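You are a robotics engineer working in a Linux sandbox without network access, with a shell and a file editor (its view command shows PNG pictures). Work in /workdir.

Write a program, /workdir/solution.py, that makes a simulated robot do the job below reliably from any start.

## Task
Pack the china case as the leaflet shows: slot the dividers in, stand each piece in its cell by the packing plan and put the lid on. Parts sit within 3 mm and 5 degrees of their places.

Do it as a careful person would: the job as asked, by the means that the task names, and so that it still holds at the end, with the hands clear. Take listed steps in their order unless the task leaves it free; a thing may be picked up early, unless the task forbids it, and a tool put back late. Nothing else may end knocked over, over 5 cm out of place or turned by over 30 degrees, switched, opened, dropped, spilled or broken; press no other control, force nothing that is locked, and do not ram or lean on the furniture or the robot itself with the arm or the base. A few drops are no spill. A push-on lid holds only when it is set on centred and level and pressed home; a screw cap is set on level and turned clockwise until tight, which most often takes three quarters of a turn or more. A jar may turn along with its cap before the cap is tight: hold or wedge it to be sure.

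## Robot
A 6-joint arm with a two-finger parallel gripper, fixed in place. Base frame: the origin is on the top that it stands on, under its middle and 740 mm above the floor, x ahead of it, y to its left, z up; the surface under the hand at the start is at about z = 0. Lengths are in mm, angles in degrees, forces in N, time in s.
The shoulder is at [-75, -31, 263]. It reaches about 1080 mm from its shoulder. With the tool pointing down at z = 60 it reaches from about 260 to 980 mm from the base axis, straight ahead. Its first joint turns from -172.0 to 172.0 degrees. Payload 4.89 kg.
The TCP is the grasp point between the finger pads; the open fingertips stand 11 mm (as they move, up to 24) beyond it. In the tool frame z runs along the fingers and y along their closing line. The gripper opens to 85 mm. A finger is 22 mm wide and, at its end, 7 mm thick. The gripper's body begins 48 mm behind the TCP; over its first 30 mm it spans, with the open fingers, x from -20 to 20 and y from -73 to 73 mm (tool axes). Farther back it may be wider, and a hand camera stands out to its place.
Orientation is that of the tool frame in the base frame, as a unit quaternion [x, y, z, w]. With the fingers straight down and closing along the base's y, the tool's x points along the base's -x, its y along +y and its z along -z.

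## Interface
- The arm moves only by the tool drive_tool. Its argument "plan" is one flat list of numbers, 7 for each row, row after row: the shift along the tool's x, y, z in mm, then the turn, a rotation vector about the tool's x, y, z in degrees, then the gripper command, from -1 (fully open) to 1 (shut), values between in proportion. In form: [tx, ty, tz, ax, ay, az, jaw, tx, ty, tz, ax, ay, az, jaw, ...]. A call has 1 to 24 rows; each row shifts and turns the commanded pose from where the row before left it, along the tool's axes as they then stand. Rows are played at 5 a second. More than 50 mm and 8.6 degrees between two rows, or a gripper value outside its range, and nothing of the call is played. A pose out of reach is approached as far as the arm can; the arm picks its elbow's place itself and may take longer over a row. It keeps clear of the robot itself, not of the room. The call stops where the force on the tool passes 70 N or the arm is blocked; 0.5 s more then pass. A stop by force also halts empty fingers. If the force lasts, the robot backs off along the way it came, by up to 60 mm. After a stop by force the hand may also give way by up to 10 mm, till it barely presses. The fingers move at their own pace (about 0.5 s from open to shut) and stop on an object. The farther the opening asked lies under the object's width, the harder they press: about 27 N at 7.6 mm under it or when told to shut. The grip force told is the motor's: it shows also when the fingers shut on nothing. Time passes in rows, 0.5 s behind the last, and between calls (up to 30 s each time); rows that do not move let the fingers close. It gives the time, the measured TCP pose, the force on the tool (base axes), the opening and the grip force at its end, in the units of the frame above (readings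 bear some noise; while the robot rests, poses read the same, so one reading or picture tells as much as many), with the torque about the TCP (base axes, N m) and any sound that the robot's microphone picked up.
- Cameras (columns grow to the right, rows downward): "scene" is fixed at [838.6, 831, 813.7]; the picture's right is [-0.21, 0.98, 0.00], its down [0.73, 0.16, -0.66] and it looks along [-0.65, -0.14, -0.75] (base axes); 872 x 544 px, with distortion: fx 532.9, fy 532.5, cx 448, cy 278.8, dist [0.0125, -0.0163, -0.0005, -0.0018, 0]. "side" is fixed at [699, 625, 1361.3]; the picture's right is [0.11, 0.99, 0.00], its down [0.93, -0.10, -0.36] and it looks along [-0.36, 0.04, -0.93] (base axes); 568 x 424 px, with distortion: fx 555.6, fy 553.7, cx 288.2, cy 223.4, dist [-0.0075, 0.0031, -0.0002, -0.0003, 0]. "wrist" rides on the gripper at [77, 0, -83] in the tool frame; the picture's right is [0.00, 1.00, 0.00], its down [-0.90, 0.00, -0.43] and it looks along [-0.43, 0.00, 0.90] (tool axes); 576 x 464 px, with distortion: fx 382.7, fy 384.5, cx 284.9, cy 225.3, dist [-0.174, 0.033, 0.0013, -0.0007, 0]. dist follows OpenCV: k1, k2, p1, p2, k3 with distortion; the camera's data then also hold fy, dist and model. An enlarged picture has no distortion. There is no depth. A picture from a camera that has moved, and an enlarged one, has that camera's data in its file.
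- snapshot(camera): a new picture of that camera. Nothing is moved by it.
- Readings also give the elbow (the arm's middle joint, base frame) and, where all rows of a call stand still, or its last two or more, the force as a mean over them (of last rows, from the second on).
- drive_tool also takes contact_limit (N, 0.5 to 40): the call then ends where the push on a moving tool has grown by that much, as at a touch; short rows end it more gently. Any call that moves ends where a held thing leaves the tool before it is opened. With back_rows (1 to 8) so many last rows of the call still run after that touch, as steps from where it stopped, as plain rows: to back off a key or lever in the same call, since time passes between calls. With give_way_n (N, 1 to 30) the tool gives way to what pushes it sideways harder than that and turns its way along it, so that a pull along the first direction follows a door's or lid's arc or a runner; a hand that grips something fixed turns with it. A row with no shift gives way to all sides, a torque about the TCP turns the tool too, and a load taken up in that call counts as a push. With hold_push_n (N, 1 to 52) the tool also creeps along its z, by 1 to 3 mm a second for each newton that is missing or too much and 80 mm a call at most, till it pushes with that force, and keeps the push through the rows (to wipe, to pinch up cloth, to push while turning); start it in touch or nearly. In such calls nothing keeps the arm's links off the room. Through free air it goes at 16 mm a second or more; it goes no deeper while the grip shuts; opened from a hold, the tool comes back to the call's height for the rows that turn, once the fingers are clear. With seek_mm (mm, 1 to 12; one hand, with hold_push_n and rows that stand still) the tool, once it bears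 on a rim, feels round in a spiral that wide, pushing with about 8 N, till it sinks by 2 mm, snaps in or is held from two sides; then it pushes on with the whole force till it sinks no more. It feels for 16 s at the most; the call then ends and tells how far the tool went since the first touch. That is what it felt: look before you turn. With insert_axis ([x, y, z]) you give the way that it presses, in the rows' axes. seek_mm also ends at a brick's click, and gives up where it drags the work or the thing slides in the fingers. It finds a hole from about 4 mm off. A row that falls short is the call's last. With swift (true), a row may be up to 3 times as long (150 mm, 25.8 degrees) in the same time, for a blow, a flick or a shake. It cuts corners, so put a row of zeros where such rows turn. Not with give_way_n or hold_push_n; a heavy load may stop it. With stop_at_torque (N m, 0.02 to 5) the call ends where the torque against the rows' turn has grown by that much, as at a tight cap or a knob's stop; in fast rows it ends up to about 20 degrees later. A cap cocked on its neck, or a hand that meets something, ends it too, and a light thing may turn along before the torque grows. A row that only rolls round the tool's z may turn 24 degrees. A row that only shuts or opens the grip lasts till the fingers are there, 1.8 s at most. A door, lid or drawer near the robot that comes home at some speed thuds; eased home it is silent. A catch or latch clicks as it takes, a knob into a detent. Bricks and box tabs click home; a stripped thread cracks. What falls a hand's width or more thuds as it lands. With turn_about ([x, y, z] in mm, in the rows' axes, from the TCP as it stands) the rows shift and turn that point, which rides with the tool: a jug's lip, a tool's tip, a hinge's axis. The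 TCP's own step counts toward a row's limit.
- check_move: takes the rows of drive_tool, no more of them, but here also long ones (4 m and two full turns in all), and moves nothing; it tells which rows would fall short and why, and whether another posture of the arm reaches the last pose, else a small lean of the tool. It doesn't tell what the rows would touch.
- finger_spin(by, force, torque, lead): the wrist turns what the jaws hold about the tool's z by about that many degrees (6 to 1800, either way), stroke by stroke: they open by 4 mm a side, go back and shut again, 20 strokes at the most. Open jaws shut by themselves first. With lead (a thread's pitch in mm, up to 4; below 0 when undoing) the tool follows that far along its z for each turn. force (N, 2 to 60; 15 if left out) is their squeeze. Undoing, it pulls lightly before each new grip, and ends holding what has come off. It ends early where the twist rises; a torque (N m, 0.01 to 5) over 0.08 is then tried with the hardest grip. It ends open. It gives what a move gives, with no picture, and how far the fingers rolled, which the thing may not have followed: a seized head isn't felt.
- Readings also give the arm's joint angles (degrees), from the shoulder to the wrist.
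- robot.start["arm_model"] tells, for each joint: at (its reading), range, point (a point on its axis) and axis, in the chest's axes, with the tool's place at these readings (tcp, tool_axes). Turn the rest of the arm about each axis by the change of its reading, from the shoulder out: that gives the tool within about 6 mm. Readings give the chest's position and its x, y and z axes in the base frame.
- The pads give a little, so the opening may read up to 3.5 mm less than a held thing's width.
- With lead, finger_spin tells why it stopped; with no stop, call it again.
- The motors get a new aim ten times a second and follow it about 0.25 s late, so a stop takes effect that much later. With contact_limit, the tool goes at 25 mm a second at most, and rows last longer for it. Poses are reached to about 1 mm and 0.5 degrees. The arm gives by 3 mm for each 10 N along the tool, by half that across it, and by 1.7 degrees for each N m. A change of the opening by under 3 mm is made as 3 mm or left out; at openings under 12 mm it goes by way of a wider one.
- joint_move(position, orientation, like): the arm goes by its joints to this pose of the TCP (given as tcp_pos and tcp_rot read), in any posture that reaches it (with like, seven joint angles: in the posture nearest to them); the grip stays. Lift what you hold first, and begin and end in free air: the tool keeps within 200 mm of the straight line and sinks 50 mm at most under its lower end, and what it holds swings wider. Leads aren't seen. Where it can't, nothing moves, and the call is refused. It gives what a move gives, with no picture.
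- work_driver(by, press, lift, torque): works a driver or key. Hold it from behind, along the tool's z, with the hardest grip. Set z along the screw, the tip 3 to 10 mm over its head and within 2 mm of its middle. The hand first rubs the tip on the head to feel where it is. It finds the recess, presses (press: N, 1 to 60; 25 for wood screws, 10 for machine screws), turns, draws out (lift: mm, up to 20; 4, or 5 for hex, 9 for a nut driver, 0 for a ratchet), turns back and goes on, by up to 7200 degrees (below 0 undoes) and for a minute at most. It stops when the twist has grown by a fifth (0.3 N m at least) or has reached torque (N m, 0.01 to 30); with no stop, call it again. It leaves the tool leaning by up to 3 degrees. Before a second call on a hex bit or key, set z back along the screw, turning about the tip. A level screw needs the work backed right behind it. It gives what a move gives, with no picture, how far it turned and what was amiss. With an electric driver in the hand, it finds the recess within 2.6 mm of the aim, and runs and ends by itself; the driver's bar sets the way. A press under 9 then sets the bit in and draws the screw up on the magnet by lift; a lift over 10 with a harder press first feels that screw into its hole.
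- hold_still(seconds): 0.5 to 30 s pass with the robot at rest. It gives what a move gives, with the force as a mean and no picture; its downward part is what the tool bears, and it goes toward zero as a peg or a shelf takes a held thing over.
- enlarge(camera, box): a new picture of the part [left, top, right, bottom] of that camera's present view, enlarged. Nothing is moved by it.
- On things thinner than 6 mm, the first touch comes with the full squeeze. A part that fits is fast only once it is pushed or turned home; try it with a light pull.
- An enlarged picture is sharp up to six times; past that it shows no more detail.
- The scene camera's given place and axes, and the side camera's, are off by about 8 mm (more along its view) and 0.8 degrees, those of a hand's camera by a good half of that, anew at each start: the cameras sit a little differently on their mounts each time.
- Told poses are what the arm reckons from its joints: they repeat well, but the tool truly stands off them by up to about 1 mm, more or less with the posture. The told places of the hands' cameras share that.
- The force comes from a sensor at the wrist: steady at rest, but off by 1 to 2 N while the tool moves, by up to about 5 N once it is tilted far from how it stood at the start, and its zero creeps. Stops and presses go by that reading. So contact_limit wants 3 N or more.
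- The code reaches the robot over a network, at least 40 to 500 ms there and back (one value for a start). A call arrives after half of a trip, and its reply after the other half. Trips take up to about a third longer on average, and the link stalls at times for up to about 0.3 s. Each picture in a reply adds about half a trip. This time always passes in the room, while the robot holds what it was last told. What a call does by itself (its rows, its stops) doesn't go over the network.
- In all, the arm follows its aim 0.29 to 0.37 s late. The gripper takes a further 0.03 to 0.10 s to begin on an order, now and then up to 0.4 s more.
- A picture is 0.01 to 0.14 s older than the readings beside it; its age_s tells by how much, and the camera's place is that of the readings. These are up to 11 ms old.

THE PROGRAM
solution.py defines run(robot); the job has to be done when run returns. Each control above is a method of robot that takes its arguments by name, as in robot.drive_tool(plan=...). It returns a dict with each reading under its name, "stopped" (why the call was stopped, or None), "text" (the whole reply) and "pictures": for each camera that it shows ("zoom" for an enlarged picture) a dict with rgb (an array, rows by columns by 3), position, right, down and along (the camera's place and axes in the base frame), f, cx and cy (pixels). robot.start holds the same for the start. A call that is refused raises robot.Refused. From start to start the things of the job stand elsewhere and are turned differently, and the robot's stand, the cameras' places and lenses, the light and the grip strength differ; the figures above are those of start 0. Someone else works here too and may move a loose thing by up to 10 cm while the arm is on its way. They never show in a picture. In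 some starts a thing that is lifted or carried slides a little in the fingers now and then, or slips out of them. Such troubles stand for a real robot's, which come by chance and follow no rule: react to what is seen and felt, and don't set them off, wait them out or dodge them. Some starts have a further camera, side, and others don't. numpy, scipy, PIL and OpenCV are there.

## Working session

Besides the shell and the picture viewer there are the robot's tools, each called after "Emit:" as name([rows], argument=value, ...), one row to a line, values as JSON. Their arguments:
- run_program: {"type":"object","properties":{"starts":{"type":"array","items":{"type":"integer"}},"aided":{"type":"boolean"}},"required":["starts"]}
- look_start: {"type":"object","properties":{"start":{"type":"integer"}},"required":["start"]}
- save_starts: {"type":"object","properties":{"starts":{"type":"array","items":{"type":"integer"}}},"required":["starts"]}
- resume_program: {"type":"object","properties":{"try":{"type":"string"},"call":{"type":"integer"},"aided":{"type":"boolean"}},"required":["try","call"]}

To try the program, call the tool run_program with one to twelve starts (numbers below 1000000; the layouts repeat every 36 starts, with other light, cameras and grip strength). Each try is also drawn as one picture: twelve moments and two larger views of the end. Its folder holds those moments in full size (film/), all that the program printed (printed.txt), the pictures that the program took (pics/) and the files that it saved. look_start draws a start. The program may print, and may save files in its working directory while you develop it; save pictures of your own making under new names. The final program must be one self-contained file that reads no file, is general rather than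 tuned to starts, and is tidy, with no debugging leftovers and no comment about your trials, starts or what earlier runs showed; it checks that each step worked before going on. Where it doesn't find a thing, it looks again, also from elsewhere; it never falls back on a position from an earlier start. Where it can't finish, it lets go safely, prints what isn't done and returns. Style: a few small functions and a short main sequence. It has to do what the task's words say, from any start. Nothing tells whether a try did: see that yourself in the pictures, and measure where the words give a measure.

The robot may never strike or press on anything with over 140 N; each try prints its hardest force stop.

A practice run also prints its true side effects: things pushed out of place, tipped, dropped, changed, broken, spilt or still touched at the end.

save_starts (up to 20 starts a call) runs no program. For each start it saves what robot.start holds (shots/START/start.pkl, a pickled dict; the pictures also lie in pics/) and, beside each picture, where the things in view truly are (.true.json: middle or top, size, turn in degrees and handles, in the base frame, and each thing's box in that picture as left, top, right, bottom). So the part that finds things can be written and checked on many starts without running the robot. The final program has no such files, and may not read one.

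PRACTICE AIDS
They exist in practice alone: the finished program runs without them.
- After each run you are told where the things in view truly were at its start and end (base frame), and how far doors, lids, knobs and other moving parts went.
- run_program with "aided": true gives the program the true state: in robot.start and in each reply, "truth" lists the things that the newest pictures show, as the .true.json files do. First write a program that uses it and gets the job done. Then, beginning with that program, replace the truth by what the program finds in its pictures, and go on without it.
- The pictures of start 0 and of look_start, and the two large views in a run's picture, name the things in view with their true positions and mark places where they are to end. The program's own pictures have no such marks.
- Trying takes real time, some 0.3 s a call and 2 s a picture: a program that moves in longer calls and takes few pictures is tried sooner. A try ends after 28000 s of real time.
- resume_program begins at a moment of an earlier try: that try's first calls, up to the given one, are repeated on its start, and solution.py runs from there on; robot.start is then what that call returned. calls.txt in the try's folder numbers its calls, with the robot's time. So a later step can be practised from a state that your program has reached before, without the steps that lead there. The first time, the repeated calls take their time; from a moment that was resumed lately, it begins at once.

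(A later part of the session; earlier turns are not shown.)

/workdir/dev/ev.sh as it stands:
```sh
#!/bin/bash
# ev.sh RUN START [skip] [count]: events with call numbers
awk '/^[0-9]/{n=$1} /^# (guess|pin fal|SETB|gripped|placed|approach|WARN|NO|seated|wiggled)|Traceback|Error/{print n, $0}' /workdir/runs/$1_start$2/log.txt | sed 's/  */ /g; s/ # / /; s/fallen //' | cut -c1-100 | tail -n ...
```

Emit:
run_program(starts=[24,58,76], aided=true)

```text
start 24: the program ran to its end; ended at 1914 s after 1498 calls; force stops 0; side effects: none; picture: runs/028_start24/film.png
truly, at the start (base frame, mm): china case middle [589.0, -172.0, 25.0], turned -46.0 degrees; long divider middle [497.0, 165.0, 26.0], turned -48.0 degrees; short divider middle [396.0, 172.0, 26.0], turned -48.0 degrees; short divider middle [494.0, 64.0, 26.0], turned -48.0 degrees; short divider middle [471.0, 141.0, 26.0], turned -48.0 degrees; egg cup middle [632.0, 9.0, 31.0], turned 64.0 degrees; egg cup middle [798.0, -506.0, 31.0], turned -51.0 degrees; egg cup middle [771.0, -383.0, 31.0], turned -125.0 degrees; egg cup middle [656.0, -426.0, 31.0], turned 57.0 degrees; cordial cup middle [757.0, -124.0, 32.0], turned -98.0 degrees; cordial cup middle [890.0, -220.0, 32.0], turned -122.0 degrees; salt shaker middle [808.0, -272.0, 33.0], turned 129.0 degrees; pepper shaker middle [567.0, -324.0, 33.0], turned -98.0 degrees; china case lid middle [347.0, 29.0, 33.0], turned -43.0 degrees
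truly, at the end (base frame, mm): china case middle [589.0, -172.0, 25.0], turned -46.0 degrees; long divider middle [500.0, 167.0, 26.0], turned -49.0 degrees; short divider middle [400.0, 176.0, 26.0], turned -49.0 degrees; short divider middle [496.0, 66.0, 26.0], turned -49.0 degrees; short divider middle [474.0, 144.0, 26.0], turned -49.0 degrees; egg cup middle [668.0, -213.0, 39.0], turned -146.0 degrees; egg cup middle [798.0, -506.0, 31.0], turned -51.0 degrees; egg cup middle [771.0, -383.0, 31.0], turned -125.0 degrees; egg cup middle [630.0, -172.0, 39.0], turned -73.0 degrees; cordial cup middle [590.0, -212.0, 40.0], turned -162.0 degrees; cordial cup middle [890.0, -220.0, 32.0], turned -122.0 degrees; salt shaker middle [532.0, -359.0, 33.0], turned 129.0 degrees; pepper shaker middle [589.0, -132.0, 41.0], turned -125.0 degrees; china case lid middle [347.0, 29.0, 33.0], turned -43.0 degrees

start 58: the program ran to its end; ended at 1060 s after 813 calls; force stops 3, the hardest at 92 N; side effects: none; picture: runs/028_start58/film.png
truly, at the start (base frame, mm): china case middle [691.0, 165.0, 25.0], turned -46.0 degrees; long divider middle [929.0, 245.0, 26.0], turned -148.0 degrees; short divider middle [955.0, 343.0, 26.0], turned -148.0 degrees; short divider middle [830.0, 267.0, 26.0], turned -148.0 degrees; short divider middle [911.0, 275.0, 26.0], turned -148.0 degrees; egg cup middle [420.0, 38.0, 31.0], turned -50.0 degrees; egg cup middle [423.0, -299.0, 31.0], turned -105.0 degrees; egg cup middle [229.0, -64.0, 31.0], turned -80.0 degrees; egg cup middle [330.0, 68.0, 31.0], turned 75.0 degrees; cordial cup middle [499.0, -59.0, 32.0], turned -91.0 degrees; cordial cup middle [552.0, 112.0, 32.0], turned 47.0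 degrees; salt shaker middle [272.0, -158.0, 33.0], turned -37.0 degrees; pepper shaker middle [589.0, 24.0, 33.0], turned -45.0 degrees; china case lid middle [768.0, 462.0, 33.0], turned -161.0 degrees
truly, at the end (base frame, mm): china case middle [691.0, 165.0, 25.0], turned -46.0 degrees; long divider middle [929.0, 245.0, 26.0], turned -148.0 degrees; short divider middle [955.0, 343.0, 26.0], turned -148.0 degrees; short divider middle [830.0, 267.0, 26.0], turned -148.0 degrees; short divider middle [911.0, 275.0, 26.0], turned -148.0 degrees; egg cup middle [510.0, 135.0, 20.0], turned -30.0 degrees; egg cup middle [769.0, 123.0, 39.0], turned -103.0 degrees; egg cup middle [652.0, 164.0, 39.0], turned 179.0 degrees; egg cup middle [330.0, 68.0, 31.0], turned 75.0 degrees; cordial cup middle [613.0, 207.0, 40.0], turned -127.0 degrees; cordial cup middle [559.0, 334.0, 32.0], turned 44.0 degrees; salt shaker middle [272.0, -158.0, 33.0], turned -37.0 degrees; pepper shaker middle [691.0, 204.0, 41.0], turned -83.0 degrees; china case lid middle [771.0, 464.0, 33.0], turned -162.0 degrees; leaflet middle [987.0, 62.0, 133.0], turned -135.0 degrees; divider rack middle [911.0, 275.0, 9.0], turned -148.0 degrees

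start 76: the program ran to its end; ended at 941 s after 660 calls; force stops 0; side effects: none; picture: runs/028_start76/film.png
truly, at the start (base frame, mm): china case middle [390.0, -418.0, 25.0], turned 3.0 degrees; long divider middle [508.0, -150.0, 26.0], turned -83.0 degrees; short divider middle [430.0, -86.0, 26.0], turned -83.0 degrees; short divider middle [447.0, -231.0, 26.0], turned -83.0 degrees; short divider middle [473.0, -154.0, 26.0], turned -83.0 degrees; egg cup middle [328.0, -787.0, 31.0], turned -23.0 degrees; egg cup middle [246.0, -894.0, 31.0], turned -26.0 degrees; egg cup middle [200.0, -493.0, 31.0], turned 171.0 degrees; egg cup middle [222.0, -755.0, 31.0], turned -16.0 degrees; cordial cup middle [181.0, -597.0, 32.0], turned 111.0 degrees; cordial cup middle [85.0, -439.0, 32.0], turned 77.0 degrees; salt shaker middle [548.0, -567.0, 33.0], turned -85.0 degrees; pepper shaker middle [278.0, -603.0, 33.0], turned 154.0 degrees; china case lid middle [311.0, -147.0, 33.0], turned -95.0 degrees
truly, at the end (base frame, mm): china case middle [390.0, -418.0, 25.0], turned 3.0 degrees; long divider middle [508.0, -150.0, 26.0], turned -83.0 degrees; short divider middle [430.0, -86.0, 26.0], turned -83.0 degrees; short divider middle [447.0, -231.0, 26.0], turned -83.0 degrees; short divider middle [473.0, -154.0, 26.0], turned -83.0 degrees; egg cup middle [473.0, -386.0, 39.0], turned 30.0 degrees; egg cup middle [246.0, -894.0, 31.0], turned -26.0 degrees; egg cup middle [416.0, -389.0, 39.0], turned 48.0 degrees; egg cup middle [222.0, -755.0, 31.0], turned -16.0 degrees; cordial cup middle [307.0, -450.0, 40.0], turned -31.0 degrees; cordial cup middle [85.0, -439.0, 32.0], turned 77.0 degrees; salt shaker middle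 [320.0, -564.0, 33.0], turned -85.0 degrees; pepper shaker middle [360.0, -392.0, 41.0], turned -157.0 degrees; china case lid middle [311.0, -147.0, 33.0], turned -95.0 degrees; leaflet middle [663.0, -270.0, 133.0], turned -90.0 degrees; divider rack middle [473.0, -154.0, 9.0], turned -83.0 degrees
```

```bash
cd /workdir; python3 dev/ver.py 028 12; for s in 24 58 76; do dev/ev.sh 028 $s 1 900 | grep -E "WARN|placed" | awk '$2=="WARN" || $3>2 || $3<-2.5' | paste -sd'|' | cut -c1-400; done
```

```text
24 n8+4 piece 306.2 div 345.4 lid 314.6 z33 tilt 9 | 155: drop; 288: drop; 443: drop; 486:thing is in the way at the pepper shaker; 612:thing is in the way at the pepper shaker; 708:thing is in the way at the pepper shaker; 968:fallen pepper shaker is not to be seen; 1258:thing is in the way at the pepper shaker; 1410: drop
58 n8+4 piece 498.4 div 316.6 lid 309.5 z33 tilt 87 | 103: drop; 294: drop; 327:cordial cup is no longer there; 438:fingers missed the pepper shaker; 472:fingers missed the pepper shaker; 543:pepper shaker SLIP; 702: drop
76 n8+4 piece 447.9 div 332.5 lid 282.3 z33 tilt 0 | 109: drop; 279: drop; 403:fingers missed the pepper shaker; 543: drop
435 WARN tight [3.]|473 WARN tight []|549 WARN tight []|549 WARN tight [7.]|549 WARN tight [7.]|555 WARN tight []|555 WARN tight []|679 WARN tight []|679 WARN tight []|701 WARN tight [-0.]|771 WARN tight [-2.]|771 WARN tight [-2.]|775 WARN tight [7.]|775 WARN tight [-2.]|781 WARN tight []|781 WARN tight []|1108 WARN tight [7.]|1108 WARN tight [7.]|1114 WARN tight []|1114 WARN tight []|1193 WARN ti
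101 placed 2.7|117 WARN tight [-37.]|121 WARN tight [-34.]|453 WARN tight [-38.]|456 WARN tight [-42.]|604 WARN tight [-34.]|609 WARN tight [-34.]|630 placed 3.4
391 WARN tight []|418 WARN tight []|466 placed 5.8
```

```bash
cd /workdir; ls; ls dev; wc -l dev/s*.py
```

```text
__pycache__
dev
old
pics
runs
shots
solution.py
start0
v
base.py
build.sh
c_div.py
c_fall.py
cal1.py
cards.py
col.py
collect.py
data.py
dbg.py
div.pkl
env.py
ev.sh
fake.py
fall.pkl
geo.py
lg.sh
meas.py
meas2.py
mont.py
s1_shapes.py
s2_vision.py
s3_arm.py
s4_bench.py
s5_hands.py
s6_job.py
scenes.pkl
show.py
sub.py
sum.py
t_cal.py
t_close.py
t_div.py
t_fall.py
t_gl.py
t_hand.py
t_hand2.py
t_pieces.py
t_plan.py
t_rack.py
t_salt.py
t_scene.py
t_sits.py
v_div.py
ver.py
x1.pkl
x_div.py
x_map.py
x_piece.py
x_settle.py
x_wall.py
  179 dev/s1_shapes.py
  356 dev/s2_vision.py
  216 dev/s3_arm.py
  178 dev/s4_bench.py
  240 dev/s5_hands.py
  183 dev/s6_job.py
    8 dev/show.py
    2 dev/sub.py
   21 dev/sum.py
 1383 total
```

```bash
cd /workdir; cat dev/s3_arm.py
```

```text
# ---------------------------------------------------------------- moving

SHOULDER_AT = np.array([60., 0, 263])
STAND = sheet(280, 356, 100) + [15, -42, 0]
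ABOVE_ALL, TRAVEL, STRETCH = 330, 170, 806
PAD, TIP = 12, 24  # beyond the TCP: where the pads take hold, and the shut fingers' ends
OPEN_HAND = [block(150, 100, -250, -60) + [35, 0, 0], *(block(30, 36, -50, 15) + [0, y, 0] for y in (-58, 58))]

# The fingers point down; the camera faces along heading; tilt swings the fingers that way, lean to its left.
Stance = namedtuple('Stance', 'position heading tilt lean', defaults=[0, 0])
DOWNWARD = np.diag([-1., 1, -1])


def attitude(stance):
    return spin('ZYX', (stance.heading, -stance.tilt, stance.lean)) @ DOWNWARD


def lifted(stance, by):
    return stance._replace(position=stance.position + [0, 0, by])


def descent(stance):
    return [lifted(stance, by) for by in (0, 12, 24, 36)]


def at_height(stance, height):
    return lifted(stance, height - stance.position[2])


def turn_between(a, b):
    return abs(wrap(np.subtract(a[1:], b[1:]))).max()


def alike(a, b):
    return apart(a.position, b.position) < 8 and turn_between(a, b) < 9


def grip_stance(pinch, *angles):
    """The stance at which the pads close on this point."""
    return Stance(pinch - PAD * attitude(Stance(pinch, *angles))[:, 2], *angles)


def posture(stance):
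    """The first and last joint's angles, the arm's stretch and the middles of the wrist housings."""
    axes = attitude(stance)
    centre = stance.position - 242 * axes[:, 2]
    out = centre - SHOULDER_AT
    swing = np.degrees(np.arctan2(out[1], out[0]) - np.arcsin(min(134 / np.hypot(out[0], out[1]), 1)))
    across = spin('z', swing)[:, 1]
    link = np.cross(axes[:, 2], across)
    link /= np.linalg.norm(link)
    roll = np.degrees(np.arctan2(np.cross(-link, axes[:, 0]) @ axes[:, 2], -link @ axes[:, 0]))
    inner = centre - 100 * link - 134 * across
    ahead = (inner - SHOULDER_AT) @ spin('z', swing)[:, 0]
    return swing, roll, np.hypot(ahead, inner[2] - SHOULDER_AT[2]) * np.sign(ahead), np.array([centre, centre - 100 * link, inner])


def in_reach(stance):
    _, roll, stretch, _ = posture(stance)
    return abs(roll) < 176 and 170 < stretch < STRETCH


def hand(opening):
    """Balls (x, y, z, radius in the tool's frame) that cover the fingers, the gripper and its camera."""
    half = opening / 2
    balls = [(x, side * (half + 4), z, 6) for x in (-6, 6) for side in (-1, 1) for z in (16, 0)]
    balls += [ball for side in (-1, 1) for ball in ((0, side * (half + 14), -28, 14), (0, side * 52, -63, 23))]
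    return np.array(balls + [(0, 0, -95, 42), (0, 0, -150, 45), (72, 0, -103, 36)], float)


def drawn_in(stance):
    """The stance, moved towards the shoulder as far as the arm is too short for it."""
    while posture(stance)[2] > STRETCH + 4:
        stance = stance._replace(position=stance.position - (stance.position - SHOULDER_AT) * [.001, .001, 0])
    return stance


def line(start, end, step):
    """Stances along a straight way, turning the way round that the last joint allows."""
    swings = [posture(stance)[0] for stance in (start, end)]
    ends = np.array([[*s.position, swing + wrap(s.heading - swing), s.tilt, s.lean] for s, swing in zip((start, end), swings)])
    way = ends[1] - ends[0]
    count = int(max(np.linalg.norm(way[:3]) / step, abs(way[3:]).sum() / 7.5)) + 1
    return [drawn_in(Stance(p[:3], *p[3:])) for p in np.linspace(*ends, count + 1)[1:]]


def along(corners, step):
    return [stance for start, end in zip(corners, corners[1:]) for stance in line(start, end, step)]


def kept_out(stance, radius):
    """The stance, moved at least this far out from the shoulder, with the last joint as it was."""
    out = (stance.position - SHOULDER_AT) * [1, 1, 0]
    moved = stance._replace(position=stance.position + out * max(radius / np.linalg.norm(out) - 1, 0))
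    return moved._replace(heading=stance.heading + posture(moved)[0] - posture(stance)[0])


def route(start, end, height, radius):
    """The corners of a way: up, on to this height and radius, across, and down again."""
    up, down = ([s, at_height(s, max(s.position[2], TRAVEL)), kept_out(at_height(s, max(s.position[2], height)), radius)]
                for s in (start, end))
    return [drawn_in(corner) for corner in up + down[::-1]]


def roomy(options, room, wanted, least):
    """The options that have the room wanted, in their order; then the others, the roomiest first."""
    tight = []
    for option in options:
        gap = room(option)
        if gap >= wanted:
            yield option
        elif gap > least:
            tight.append((gap, option))
    note('WARN tight', np.round(sorted(gap for gap, _ in tight)[-1:]))
    yield from (option for _, option in sorted(tight, key=lambda found: -found[0]))


class Setback(Exception):
    """A step did not work out; it may be tried again."""


def require(condition, otherwise):
    if not condition:
        raise Setback(otherwise)


class Arm:
    def __init__(self, robot):
        self.robot, self.reading = robot, robot.start
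        self.jaw, self.mount = -1., np.zeros(6)

    @property
    def position(self):
        return np.array(self.reading['tcp_pos'], float)

    @property
    def axes(self):
        return Rotation.from_quat(self.reading['tcp_rot']).as_matrix()

    @property
    def stance(self):
        return Stance(self.position, *Rotation.from_matrix(self.axes @ DOWNWARD).as_euler('ZYX', degrees=True) * [1, -1, 1])

    def rows(self, poses):
        rows, at, axes = [], self.position, self.axes
        for position, new_axes in poses:
            turn = Rotation.from_matrix(axes.T @ new_axes).as_rotvec(degrees=True)
            rows.append([*axes.T @ (position - at), *turn, self.jaw])
            at, axes = position, new_axes
        return rows

    def can_pass(self, corners):
        """Whether the arm's joints and the robot's own body let the tool go by these corners."""
        way = along(corners, 36)
        way = way[::-(len(way) // 24 + 1)][::-1]
        try:
            reply = self.robot.check_move(plan=np.ravel(self.rows((s.position, attitude(s)) for s in way)).tolist())
        except self.robot.Refused:
            return False
        return 'fall short' not in reply['text']

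    def follow(self, poses, **options):
        """Drive through poses (position, axes). True if nothing stopped the tool."""
        rows = self.rows(poses)
        for first in range(0, len(rows), 24):
            try:
                self.reading = self.robot.drive_tool(plan=np.ravel(rows[first:first + 24]).tolist(), **options)
            except self.robot.Refused as refusal:
                raise Setback(f'a move was refused: {refusal}')
            if self.reading['stopped']:
                return False
        return True

    def travel(self, stances, **options):
        """Drive through stances. True if the tool got to the last."""
        return (self.follow([(s.position, attitude(s)) for s in stances], **options)
                and np.linalg.norm(self.position - stances[-1].position) < 8)

    def move(self, stance, step=36, **options):
        return self.travel(line(self.stance, stance, step), **options)

    def feel_down(self, stance, step=5, force=4):
        """Go down gently to the stance or to the first touch. Gives the height that is left over."""
        self.move(stance, step, contact_limit=force)
        return self.position[2] - stance.position[2]

    def settle(self, stance):
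        """The joints stick within half a degree: twice the same swing onto the stance cancels that."""
        axes = attitude(stance)
        aside = (stance.position + [3, 3, 8], axes @ Rotation.from_rotvec([1.5, 1.5, 2], degrees=True).as_matrix())
        for _ in range(2):
            self.follow([aside, (stance.position, axes)])

    def wiggle(self, size, stance):
        """Feel about with a light push, along, across and by turning."""
        here, beats = self.position, np.linspace(0, 2 * np.pi, 25)[1:]
        way = [Stance(here + place((0, 0, stance.heading), [size * np.sin(t), size * np.sin(3 * t), 0]),
                      stance.heading + .4 * size * np.sin(2 * t), stance.tilt) for t in beats]
        down = self.axes.T @ [0, 0, -1]
        self.travel(way, hold_push_n=3.5, insert_axis=down.tolist())

    def set_opening(self, width):
        self.jaw = float(np.clip(1 - width / 42.5, -1, 1))
        self.follow([(self.position, self.axes)])

    def grip(self):
        """Shut the fingers. True if something is between them."""
        self.set_opening(0)
        return self.reading['opening'] > 1.5

    def look(self, camera='wrist'):
        height, width = self.robot.start['pictures'][camera]['rgb'].shape[:2]
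        picture = self.robot.enlarge(camera=camera, box=[0, 0, width, height])['pictures']['zoom']
        return View(picture, self.mount if camera == 'wrist' else np.zeros(6))
```

```bash
cd /workdir; cat dev/s4_bench.py dev/s5_hands.py
```

```text
# ---------------------------------------------------------------- the table

class Bench:
    """What is known of the things on the table, and the ways of the hand among them."""

    def __init__(self, robot):
        self.arm = Arm(robot)
        self.poses, self.plan, self.loose = {}, [], []
        self.fitted, self.packed = set(), set()  # the dividers and lid that are in place; the cells that are filled
        self.held = None  # the item in the fingers and the stance at which it was taken
        self.setbacks, self.blocked = 0, []  # in the present step; the grips at which the fingers met something too early
        self.cameras = [camera for camera in ('scene', 'side') if camera in robot.start['pictures']]
        eye, along = (np.array(robot.start['pictures']['scene'][key]) for key in ('position', 'along'))
        self.middle = (eye - along * eye[2] / along[2]) * [1, 1, 0]

    @property
    def case(self):
        return self.poses[CASE.name]

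    def cell_floor(self, cell):
        return place(self.case, [*cell, FLOOR])

    def obstacles(self):
        points = [place(self.poses[thing.name], thing.bulk) for thing in (CASE, LID, RACK, PLAN, LEAFLET)
                  if thing.name in self.poses and not (thing is LID and self.held and self.held[0] is COVER)]
        feet = [sighting.foot for sighting in self.loose] + [self.cell_floor(cell) for cell in self.packed]
        return cKDTree(np.vstack([STAND, *points, *(rings((22, 62), (22, 40), (22, 20), count=20) + foot for foot in feet)]))

    def room(self, stances, opening, obstacles):
        """The least gap between hand, wrist or load and the obstacles, or between the hand's body and the table."""
        balls = hand(opening)
        if self.held:
            item, taken = self.held
            load = (item.bottom - item.pinch) @ attitude(taken._replace(heading=0)) + [0, 0, PAD]
            balls = np.vstack([np.c_[load, np.full(len(load), 3)], balls])
        middles = np.array([np.vstack([s.position + balls[:, :3] @ attitude(s).T, posture(s)[3]]) for s in stances])
        radii = np.r_[balls[:, 3], 50, 50, 50]
        return min((obstacles.query(middles)[0] - radii).min(), (middles[..., 2] - radii)[:, radii > 10].min() - 5)

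    def reaches(self, stance):
        """Whether the arm gets there, and a little nearer to its shoulder too."""
        inward = (SHOULDER_AT - stance.position) * [1, 1, 0] / apart(stance.position, SHOULDER_AT)
        return self.arm.can_pass(route(self.arm.stance, stance._replace(position=stance.position + 8 * inward), TRAVEL, 620))

    def choose(self, stances, opening, wanted=12):
        """The first stance that is in reach and has the room wanted, else the roomiest."""
        obstacles = self.obstacles()
        stances = (s for s in stances if in_reach(s) and in_reach(at_height(s, max(TRAVEL, s.position[2]))))
        stance = next(filter(self.reaches, roomy(stances, lambda s: self.room(descent(s), opening, obstacles), wanted, -8)), None)
        require(stance, 'the hand cannot get there')
        return stance

    def go(self, stance):
        """Travel there, as low and as straight as the things on the way and the robot's body allow."""
        arm, obstacles = self.arm, self.obstacles()
        ways = (route(arm.stance, stance, height, radius) for radius in (0, 450, 620) for height in (TRAVEL, 220, 275, ABOVE_ALL))
        ways = roomy(ways, lambda way: self.room(along(way[1:5], 20), arm.reading['opening'], obstacles), 10, -np.inf)
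        corners = next(filter(arm.can_pass, ways), None)
        require(corners, 'the arm finds no way')
        for last, corner in zip(corners, corners[1:]):
            if np.linalg.norm(corner.position - last.position) + turn_between(corner, last) > 2:
                arrived = arm.move(corner) or not arm.reading['stopped'] and arm.move(corner)
                require(arrived, 'the arm was stopped on its way, or lost its load')

    def look_at(self, spot, height, heading):
        """A view from above, facing along heading or the opposite way as nearly as can be."""
        heading += 180 * (abs(wrap(heading - self.arm.stance.heading)) > 90)
        turns = (0, 180, 30, -30, 150, -150, 60, -60, 90, -90)
        self.go(self.choose((Stance(place((*spot[:2], heading + turn), [-short, 0, height]), heading + turn)
                             for short in (0, 50, 100, 150, 220, 300) for turn in turns), 85))
        return self.arm.look()

    def tour(self):
        """Views of the whole table from the hand, beginning near it and keeping in front of the cards."""
        bearing = np.degrees(np.arctan2(self.middle[1], self.middle[0] - SHOULDER_AT[0]))
        stops = [Stance(place((*SHOULDER_AT[:2], bearing + turn), [out, 0, ABOVE_ALL]), bearing + turn + facing)
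                 for turn in (-33, -11, 11, 33) for out, facing in ((480, 0), (790, 0), (420, 140))]
        hub, obstacles = Stance(self.middle + [0, 0, ABOVE_ALL], bearing), self.obstacles()
        stops = [stop for stop in stops if self.room(line(hub, stop, 20), 85, obstacles) > 20 and self.reaches(stop)]
        self.arm.set_opening(85)
        while stops:
            stops.sort(key=lambda stop: -apart(stop.position, self.arm.position))
            self.go(stops.pop())
            yield self.arm.look()

    def all_views(self):
        return chain(map(self.arm.look, self.cameras), self.tour())

    def cleared(self, view, thing):
        """The view; for a fallen thing, without the robot and all that is known to stand."""
        if thing.bulk is None:
            view.hide(np.vstack([STAND, STAND * [1, 1, 0]]))
            for part in OPEN_HAND:
                view.hide(self.arm.position + part @ self.arm.axes.T)
            for other, solid in SOLIDS:
                if other.name in self.poses:
                    view.hide(place(self.poses[other.name], solid))
            for seen in self.loose:
                view.hide(rings((23, 0), (23, 64)) + seen.foot)
        return view

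    def glimpse(self, view, thing):
        """How well a thing's colours fit the view, and roughly where."""
        yaws = range(0, 180 if thing is CASE or thing is LID else 360, 5)
        return search(self.cleared(view, thing), thing, self.middle, 620, yaws)

    def guesses(self, thing):
        """Where it was; then the likeliest places in one view after the other."""
        if thing.name in self.poses:
            yield self.poses[thing.name]
        for view in self.all_views():
            likely = []
            while len(likely) < 3:
                score, pose = self.glimpse(view, thing)
                note('guess', thing.name, round(score, 2), pose.round())
                if score < (.55 if likely else .4):
                    break
                likely.append(pose)
                view.hide(place(pose, np.vstack(thing.parts)))
            yield from likely

    def inspect(self, thing, guess, height):
        """A close view of a thing near guess, and its pose; None if that isn't it or the hand can't get there."""
        for _ in range(2):
            try:
                view = self.look_at(guess, height, guess[2] + 90)
            except Setback:
                return None
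            pose, sure = pin_down(self.cleared(view, thing), thing, guess)
            if apart(pose, guess) < 25:
                break
            guess = pose
        return (view, pose) if sure else None

    def find(self, thing, height=220):
        """Go and look at a thing: where it was, else where the fixed cameras or a tour show it."""
        self.arm.set_opening(85)
        for view, pose in filter(None, (self.inspect(thing, guess, height) for guess in self.guesses(thing))):
            if thing is CASE and CASE.name in self.poses:  # the label stays on its side
                pose[2] = self.case[2] + wrap(pose[2] - self.case[2], 180)
            self.poses[thing.name] = pose
            return view
        raise Setback(f'the {thing.name} is not to be seen')

    def find_fallen(self, name):
        """The pose of a fallen divider or piece, and the item that it makes as it lies."""
        thing, item = FALLEN[name]
        self.find(thing, TRAVEL)
        return self.poses.pop(thing.name), item

    def note_pieces(self, view):
        """Add the pieces that this view shows standing on the table, or in a cell that isn't packed yet."""
        for seen in spot_pieces(view, self.middle, 620):
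            if within(self.case, seen.foot, 130, 75):
                if any(apart(seen.foot, self.cell_floor(cell)) < 28 for cell in self.packed):
                    continue
                seen = next(iter(spot_pieces(view, seen.foot + [0, 0, FLOOR], 40)), seen)
            self.loose = distinct(self.loose + [seen])

    def claim_piece(self, kind):
        """Where a loose piece of this kind stands, or None; it is struck off the list."""
        views = self.tour()
        while not any(seen.kind == kind for seen in self.loose):
            view = next(views, None)
            if view is None:
                return None
            self.note_pieces(view)
        return self.loose.pop([seen.kind for seen in self.loose].index(kind)).foot

    def bare_spots(self):
        """Places where the table is bare, those at an easy distance from the shoulder first."""
        view, grid = self.arm.look('scene'), ground(self.middle, 400, 10)
        bare = cv2.blur(view.sample(view.masks['table'], grid), (11, 11))
        spots = grid[::3, ::3][bare[::3, ::3] > .97]
        spots = spots[self.obstacles().query(spots + [0, 0, 30])[0] > 55]
        return sorted(spots, key=lambda spot: abs(apart(spot, SHOULDER_AT) - 600) + apart(spot, self.middle) / 2)


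# ---------------------------------------------------------------- handling

TILTS = (0, -10, -20, 10, -30, 20, -38, 30, -45)
TURNS = np.array(sorted(range(-180, 180, 10), key=abs))
UP = np.array([0, 0, 1])


def grips(item, foot, headings):
    """Stances at which an upright item can be taken; the hand tilts only for want of reach or room."""
    return (grip_stance(place((*foot[:2], heading), item.pinch + [0, 0, foot[2]]), heading, tilt)
            for tilt in TILTS for heading in headings)


def approach(bench, stances, opening):
    """Open the fingers and bring them over the first stance that will do."""
    stance = bench.choose((s for s in stances if not any(alike(s, blocked) for blocked in bench.blocked)), opening, 3)
    note('approach', stance.position.round(), np.round(stance[1:]))
    bench.arm.set_opening(opening)
    bench.go(lifted(stance, 50))
    return stance


def take(bench, item, stance, lift=None, side=UP):
    """Come round an item from that side, grip it and lift it."""
    arm = bench.arm
    arm.move(stance._replace(position=stance.position + 45 * side))
    arm.feel_down(stance)
    if (arm.position - stance.position) @ side > 2.5:
        bench.blocked.append(stance)
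        raise Setback(f'something is in the way at the {item.name}')
    require(arm.grip() and -4.5 < arm.reading['opening'] - item.width < 1.7, f'the fingers missed the {item.name}')
    bench.held = item, stance
    note('gripped', item.name)
    require(arm.move(lifted(stance, lift or TRAVEL - stance.position[2]), step=20), f'the {item.name} slipped out of the fingers')


def take_piece(bench, kind, foot):
    """Take a standing piece, after a last look from close by."""
    arm, item = bench.arm, KINDS[kind].item
    stance = approach(bench, grips(item, foot, arm.stance.heading + TURNS), item.width + (11 if foot[2] else 16))
    found = [seen.foot for seen in spot_pieces(arm.look(), foot, 45, 1.25) if seen.kind == kind and apart(seen.foot, foot) < 20]
    require(found, f'the {item.name} is no longer there')
    take(bench, item, grip_stance(found[0] + item.pinch, *stance[1:]))


def carry(bench, spot, turns):
    """Bring the held item to the case and look how it lies in the fingers. Gives the stance that seats it at spot."""
    arm, (item, taken) = bench.arm, bench.held

    def seat(heading, slid=np.zeros(4)):
        pinch = item.pinch - spin('y', -slid[3]) @ slid[:3] + [0, 0, spot[2]]
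        return grip_stance(place((*place(bench.case, spot)[:2], heading), pinch), heading, taken.tilt + slid[3])

    headings = sorted(bench.case[2] + np.array(turns), key=lambda heading: abs(wrap(heading - taken.heading)))
    heading = bench.choose((at_height(seat(h), TRAVEL) for h in headings if abs(posture(seat(h))[1]) < 155), item.width).heading
    lens = attitude(Stance(None, 0, taken.tilt)) @ [77, 0, -83]
    ahead = lens[0] + (TRAVEL + lens[2] - RIM) * np.tan(np.radians(25 + taken.tilt))
    aside = PITCH / 2 * (-1) ** bench.setbacks  # no slot is in line with the item, and a new try has a new background
    bench.go(bench.choose((Stance(place((*bench.case[:2], heading), [-ahead * part, aside, TRAVEL + up]), heading, taken.tilt)
                           for part in (1, .6, 0) for up in (0, 50)), item.width))
    view = arm.look()
    require(item is COVER or stands_still(view, bench.case), 'the case has moved')
    level = arm.axes @ attitude(Stance(None, 0, taken.tilt)).T
    slid, met = in_fingers(view, item, arm.position + PAD * arm.axes[:, 2], level)
    note('slid', item.name, slid.round(1), round(met, 2), taken.tilt)
    require(item.end or met > .55, f'the {item.name} does not sit right in the fingers')
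    bench.go(at_height(seat(heading, slid), TRAVEL))
    return seat(heading, slid)


def insert(bench, seat, depth, spare):
    """Lower the held item into a snug seat this deep, feeling for the way in if it lands on the rim."""
    arm, over = bench.arm, lifted(seat, depth + 12)
    if arm.feel_down(over) > 2.5:
        return False
    arm.settle(over)
    left = arm.feel_down(lifted(seat, -2), step=2, force=3) - 2
    for size in (1, 1.6, 2.4):
        if left < spare or arm.reading['opening'] < 1.5:
            break
        arm.wiggle(size, seat)
        left = arm.feel_down(at_height(arm.stance, seat.position[2] - 2), step=2, force=3) - 2
        note('wiggled', size, round(left, 1))
    note('seated', round(left, 1))
    return left < spare


def let_go(bench, spread=10):
    arm = bench.arm
    arm.set_opening(arm.reading['opening'] + spread)
    bench.held = None
    if arm.position[2] < TRAVEL:
        arm.move(at_height(arm.stance, TRAVEL), step=20)


def set_down(bench, seat):
    """Lower the held item until it stands at seat, and leave it there."""
    arm, name = bench.arm, bench.held[0].name
    if arm.position[2] > seat.position[2] + 10:
        require(arm.feel_down(lifted(seat, 7)) < 2.5, f'something is in the way of the {name}')
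    left = arm.feel_down(lifted(seat, -7), step=1.5, force=3) - 7
    note('placed', round(left, 1))
    require(arm.reading['stopped'], f'the {name} finds no floor')
    let_go(bench)


def press(bench, point, heading):
    """Press on a point with the shut fingers. Gives how much too high it stays."""
    arm, aim = bench.arm, Stance(point + [0, 0, TIP], heading)
    arm.set_opening(0)
    aim = bench.choose((aim, aim._replace(heading=heading + 180)), 0, -5)
    bench.go(lifted(aim, 45))
    arm.feel_down(lifted(aim, 6), force=8)
    left = arm.feel_down(lifted(aim, -4), step=1, force=10) - 4
    arm.move(at_height(aim, TRAVEL), step=20)
    note('pressed', round(left, 1))
    return left


def put_back(bench):
    """Return what is still held to where it was taken, and open the hand."""
    arm = bench.arm
    if bench.held and arm.grip():
        item, taken = bench.held
        arm.move(at_height(arm.stance, TRAVEL), step=10)
        bench.go(at_height(taken, TRAVEL))
        if item is LONG or item is SHORT:
            insert(bench, taken, 12, 3)
        arm.feel_down(lifted(taken, -3), step=3, force=6)
    let_go(bench, 14)
    arm.set_opening(85)


# ---------------------------------------------------------------- what has fallen

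RIGHTING = ((0, -50), (0, -43), (180, 35), (0, -58), (180, 24))  # turn and tilt of grips that can stand a piece up
OVERHANG, LEAN = 44, 63


def lying_grips(item, pose, choices):
    return [grip_stance(place(pose, item.pinch), pose[2] + turn, *angles) for turn, *angles in choices]


def put_down(bench, seats):
    """Leave the held piece at the first of these seats that has room. Gives that spot."""
    seat = bench.choose(seats, bench.held[0].width + 10, 8)
    bench.go(at_height(seat, TRAVEL))
    set_down(bench, seat)
    return (seat.position + PAD * attitude(seat)[:, 2]) * [1, 1, 0]


def make_room(bench, pose):
    """Set aside the pieces that stand too close to a fallen thing. True if there were any."""
    near = [seen for seen in bench.loose if apart(seen.foot, pose) < 88 and not seen.foot[2]]
    for seen in near:
        spots = [spot for spot in bench.bare_spots() if apart(spot, pose) > 130]
        bench.loose = [other for other in bench.loose if other is not seen]
        take_piece(bench, seen.kind, seen.foot)
        item, taken = bench.held
        seats = (grip_stance(spot + item.pinch, taken.heading + turn, taken.tilt) for spot in spots for turn in TURNS)
        bench.loose.append(seen._replace(foot=put_down(bench, seats)))
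    return bool(near)


def take_fallen(bench, kind, pose):
    """Take a fallen piece by its sides or, if it lies close along something, by its ends."""
    def merit(way):
        item, stances = way
        rooms = [bench.room(descent(s), item.width + 14, obstacles) for s in stances if in_reach(s)]
        return min(max(rooms, default=-99), 3) - 9 * sum(alike(s, blocked) for s in stances for blocked in bench.blocked)

    def slants(*turns):
        return [(turn, tilt, lean) for lean in (0, 12, -12) for tilt in (*TILTS, 38) for turn in turns]

    by_sides, (_, height), obstacles = FALLEN[kind][1], KINDS[kind].circles[0], bench.obstacles()
    by_ends = [by_sides._replace(pinch=np.array([0, off, 21]), width=height) for off in (10, -10)]
    item, stances = max((by_sides, lying_grips(by_sides, pose, (*RIGHTING, *slants(0, 180)))),
                        *((item, lying_grips(item, pose, slants(90, -90))) for item in by_ends), key=merit)
    take(bench, item, approach(bench, stances, item.width + 14))


def stand_up(bench, kind):
    """Stand a fallen piece on a bare spot and give that spot. One that lies badly is first laid down better."""
    for _ in range(4):
        pose, by_sides = bench.find_fallen(kind)
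        if make_room(bench, pose):
            bench.poses[FALLEN[kind][0].name] = pose
            continue
        spots = bench.bare_spots()
        take_fallen(bench, kind, pose)
        (item, grip), obstacles = bench.held, bench.obstacles()
        turn, headings = round(grip.heading - pose[2]), grip.heading + TURNS
        if (turn, grip.tilt) in RIGHTING and not grip.lean:
            tilt = grip.tilt + (SLOPE - 90 if turn else 90 - SLOPE)
            return put_down(bench, (grip_stance(spot + [0, 0, 61], heading, tilt) for spot in spots for heading in headings))
        handy = ((*spot[:2], heading) for spot in spots for heading in headings
                 for later in lying_grips(by_sides, (*spot[:2], heading), RIGHTING[:1])
                 if abs(posture(later)[1]) < 140 and in_reach(later) and bench.room(descent(later), 60, obstacles) > 12)
        put_down(bench, (lying_grips(item, laid, [(turn, *grip[2:])])[0] for laid in handy))
    raise Setback(f'the {by_sides.name} cannot be stood up')


def rests_on_lid(lid, length):
    """Poses of a flat divider that juts out over the lid's side, each with a grip on the faces of that end."""
    for turn, half, offset in ((90, 67, 85), (270, 67, 85), (0, 123, 42), (180, 123, 42)):
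        for aside in (offset, -offset):
            for lean in (LEAN, -LEAN):
                frame = lid + [0, 0, turn]
                pinch = place(frame, [13 - OVERHANG - half, aside - 3 * np.sign(lean), 61])
                middle = place(frame, [length / 2 - OVERHANG - half, aside, 0])
                yield np.array([*middle[:2], frame[2] + 180 * (lean > 0)]), grip_stance(pinch, frame[2], 0, lean)


def rack_again(bench, item, row):
    """Stand a fallen divider in the rack. It is laid on the lid first, so that a finger gets under its end."""
    def edge_grip(pose, turn, height=0):
        return grip_stance(place(pose, flat.pinch + [0, 0, height]), pose[2] + turn)

    arm, rack, length = bench.arm, bench.poses[RACK.name], np.ptp(item.bottom[:, 0])
    bench.find(LID)
    pose, flat = bench.find_fallen(item.name)
    edges = approach(bench, (edge_grip(pose, turn) for turn in (0, 180)), flat.width + 11)
    rests = [(edge_grip(rest, edges.heading - pose[2], 42), faces) for rest, faces in rests_on_lid(bench.poses[LID.name], length)]
    chosen = bench.choose((faces for rest, faces in rests if in_reach(rest)), 52, 6)
    rest = next(rest for rest, faces in rests if faces is chosen)
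    take(bench, flat, edges)
    bench.go(at_height(rest, TRAVEL))
    set_down(bench, rest)
    back, by_its_end = -attitude(chosen)[:, 2], item._replace(pinch=np.array([13 - length / 2, 0, 45]))
    seat = bench.choose((grip_stance(place((*place(rack, [along, row, 0])[:2], heading), by_its_end.pinch), heading)
                         for along in (0, length / 2 - 120, 120 - length / 2) for heading in (rack[2], rack[2] + 180)), 18, 3)
    arm.set_opening(52)
    bench.go(chosen._replace(position=chosen.position + 45 * back))
    take(bench, by_its_end, chosen, side=back)
    bench.held = by_its_end, seat
    bench.go(at_height(seat, TRAVEL))
    insert(bench, seat, 16, 6)
    let_go(bench)
```

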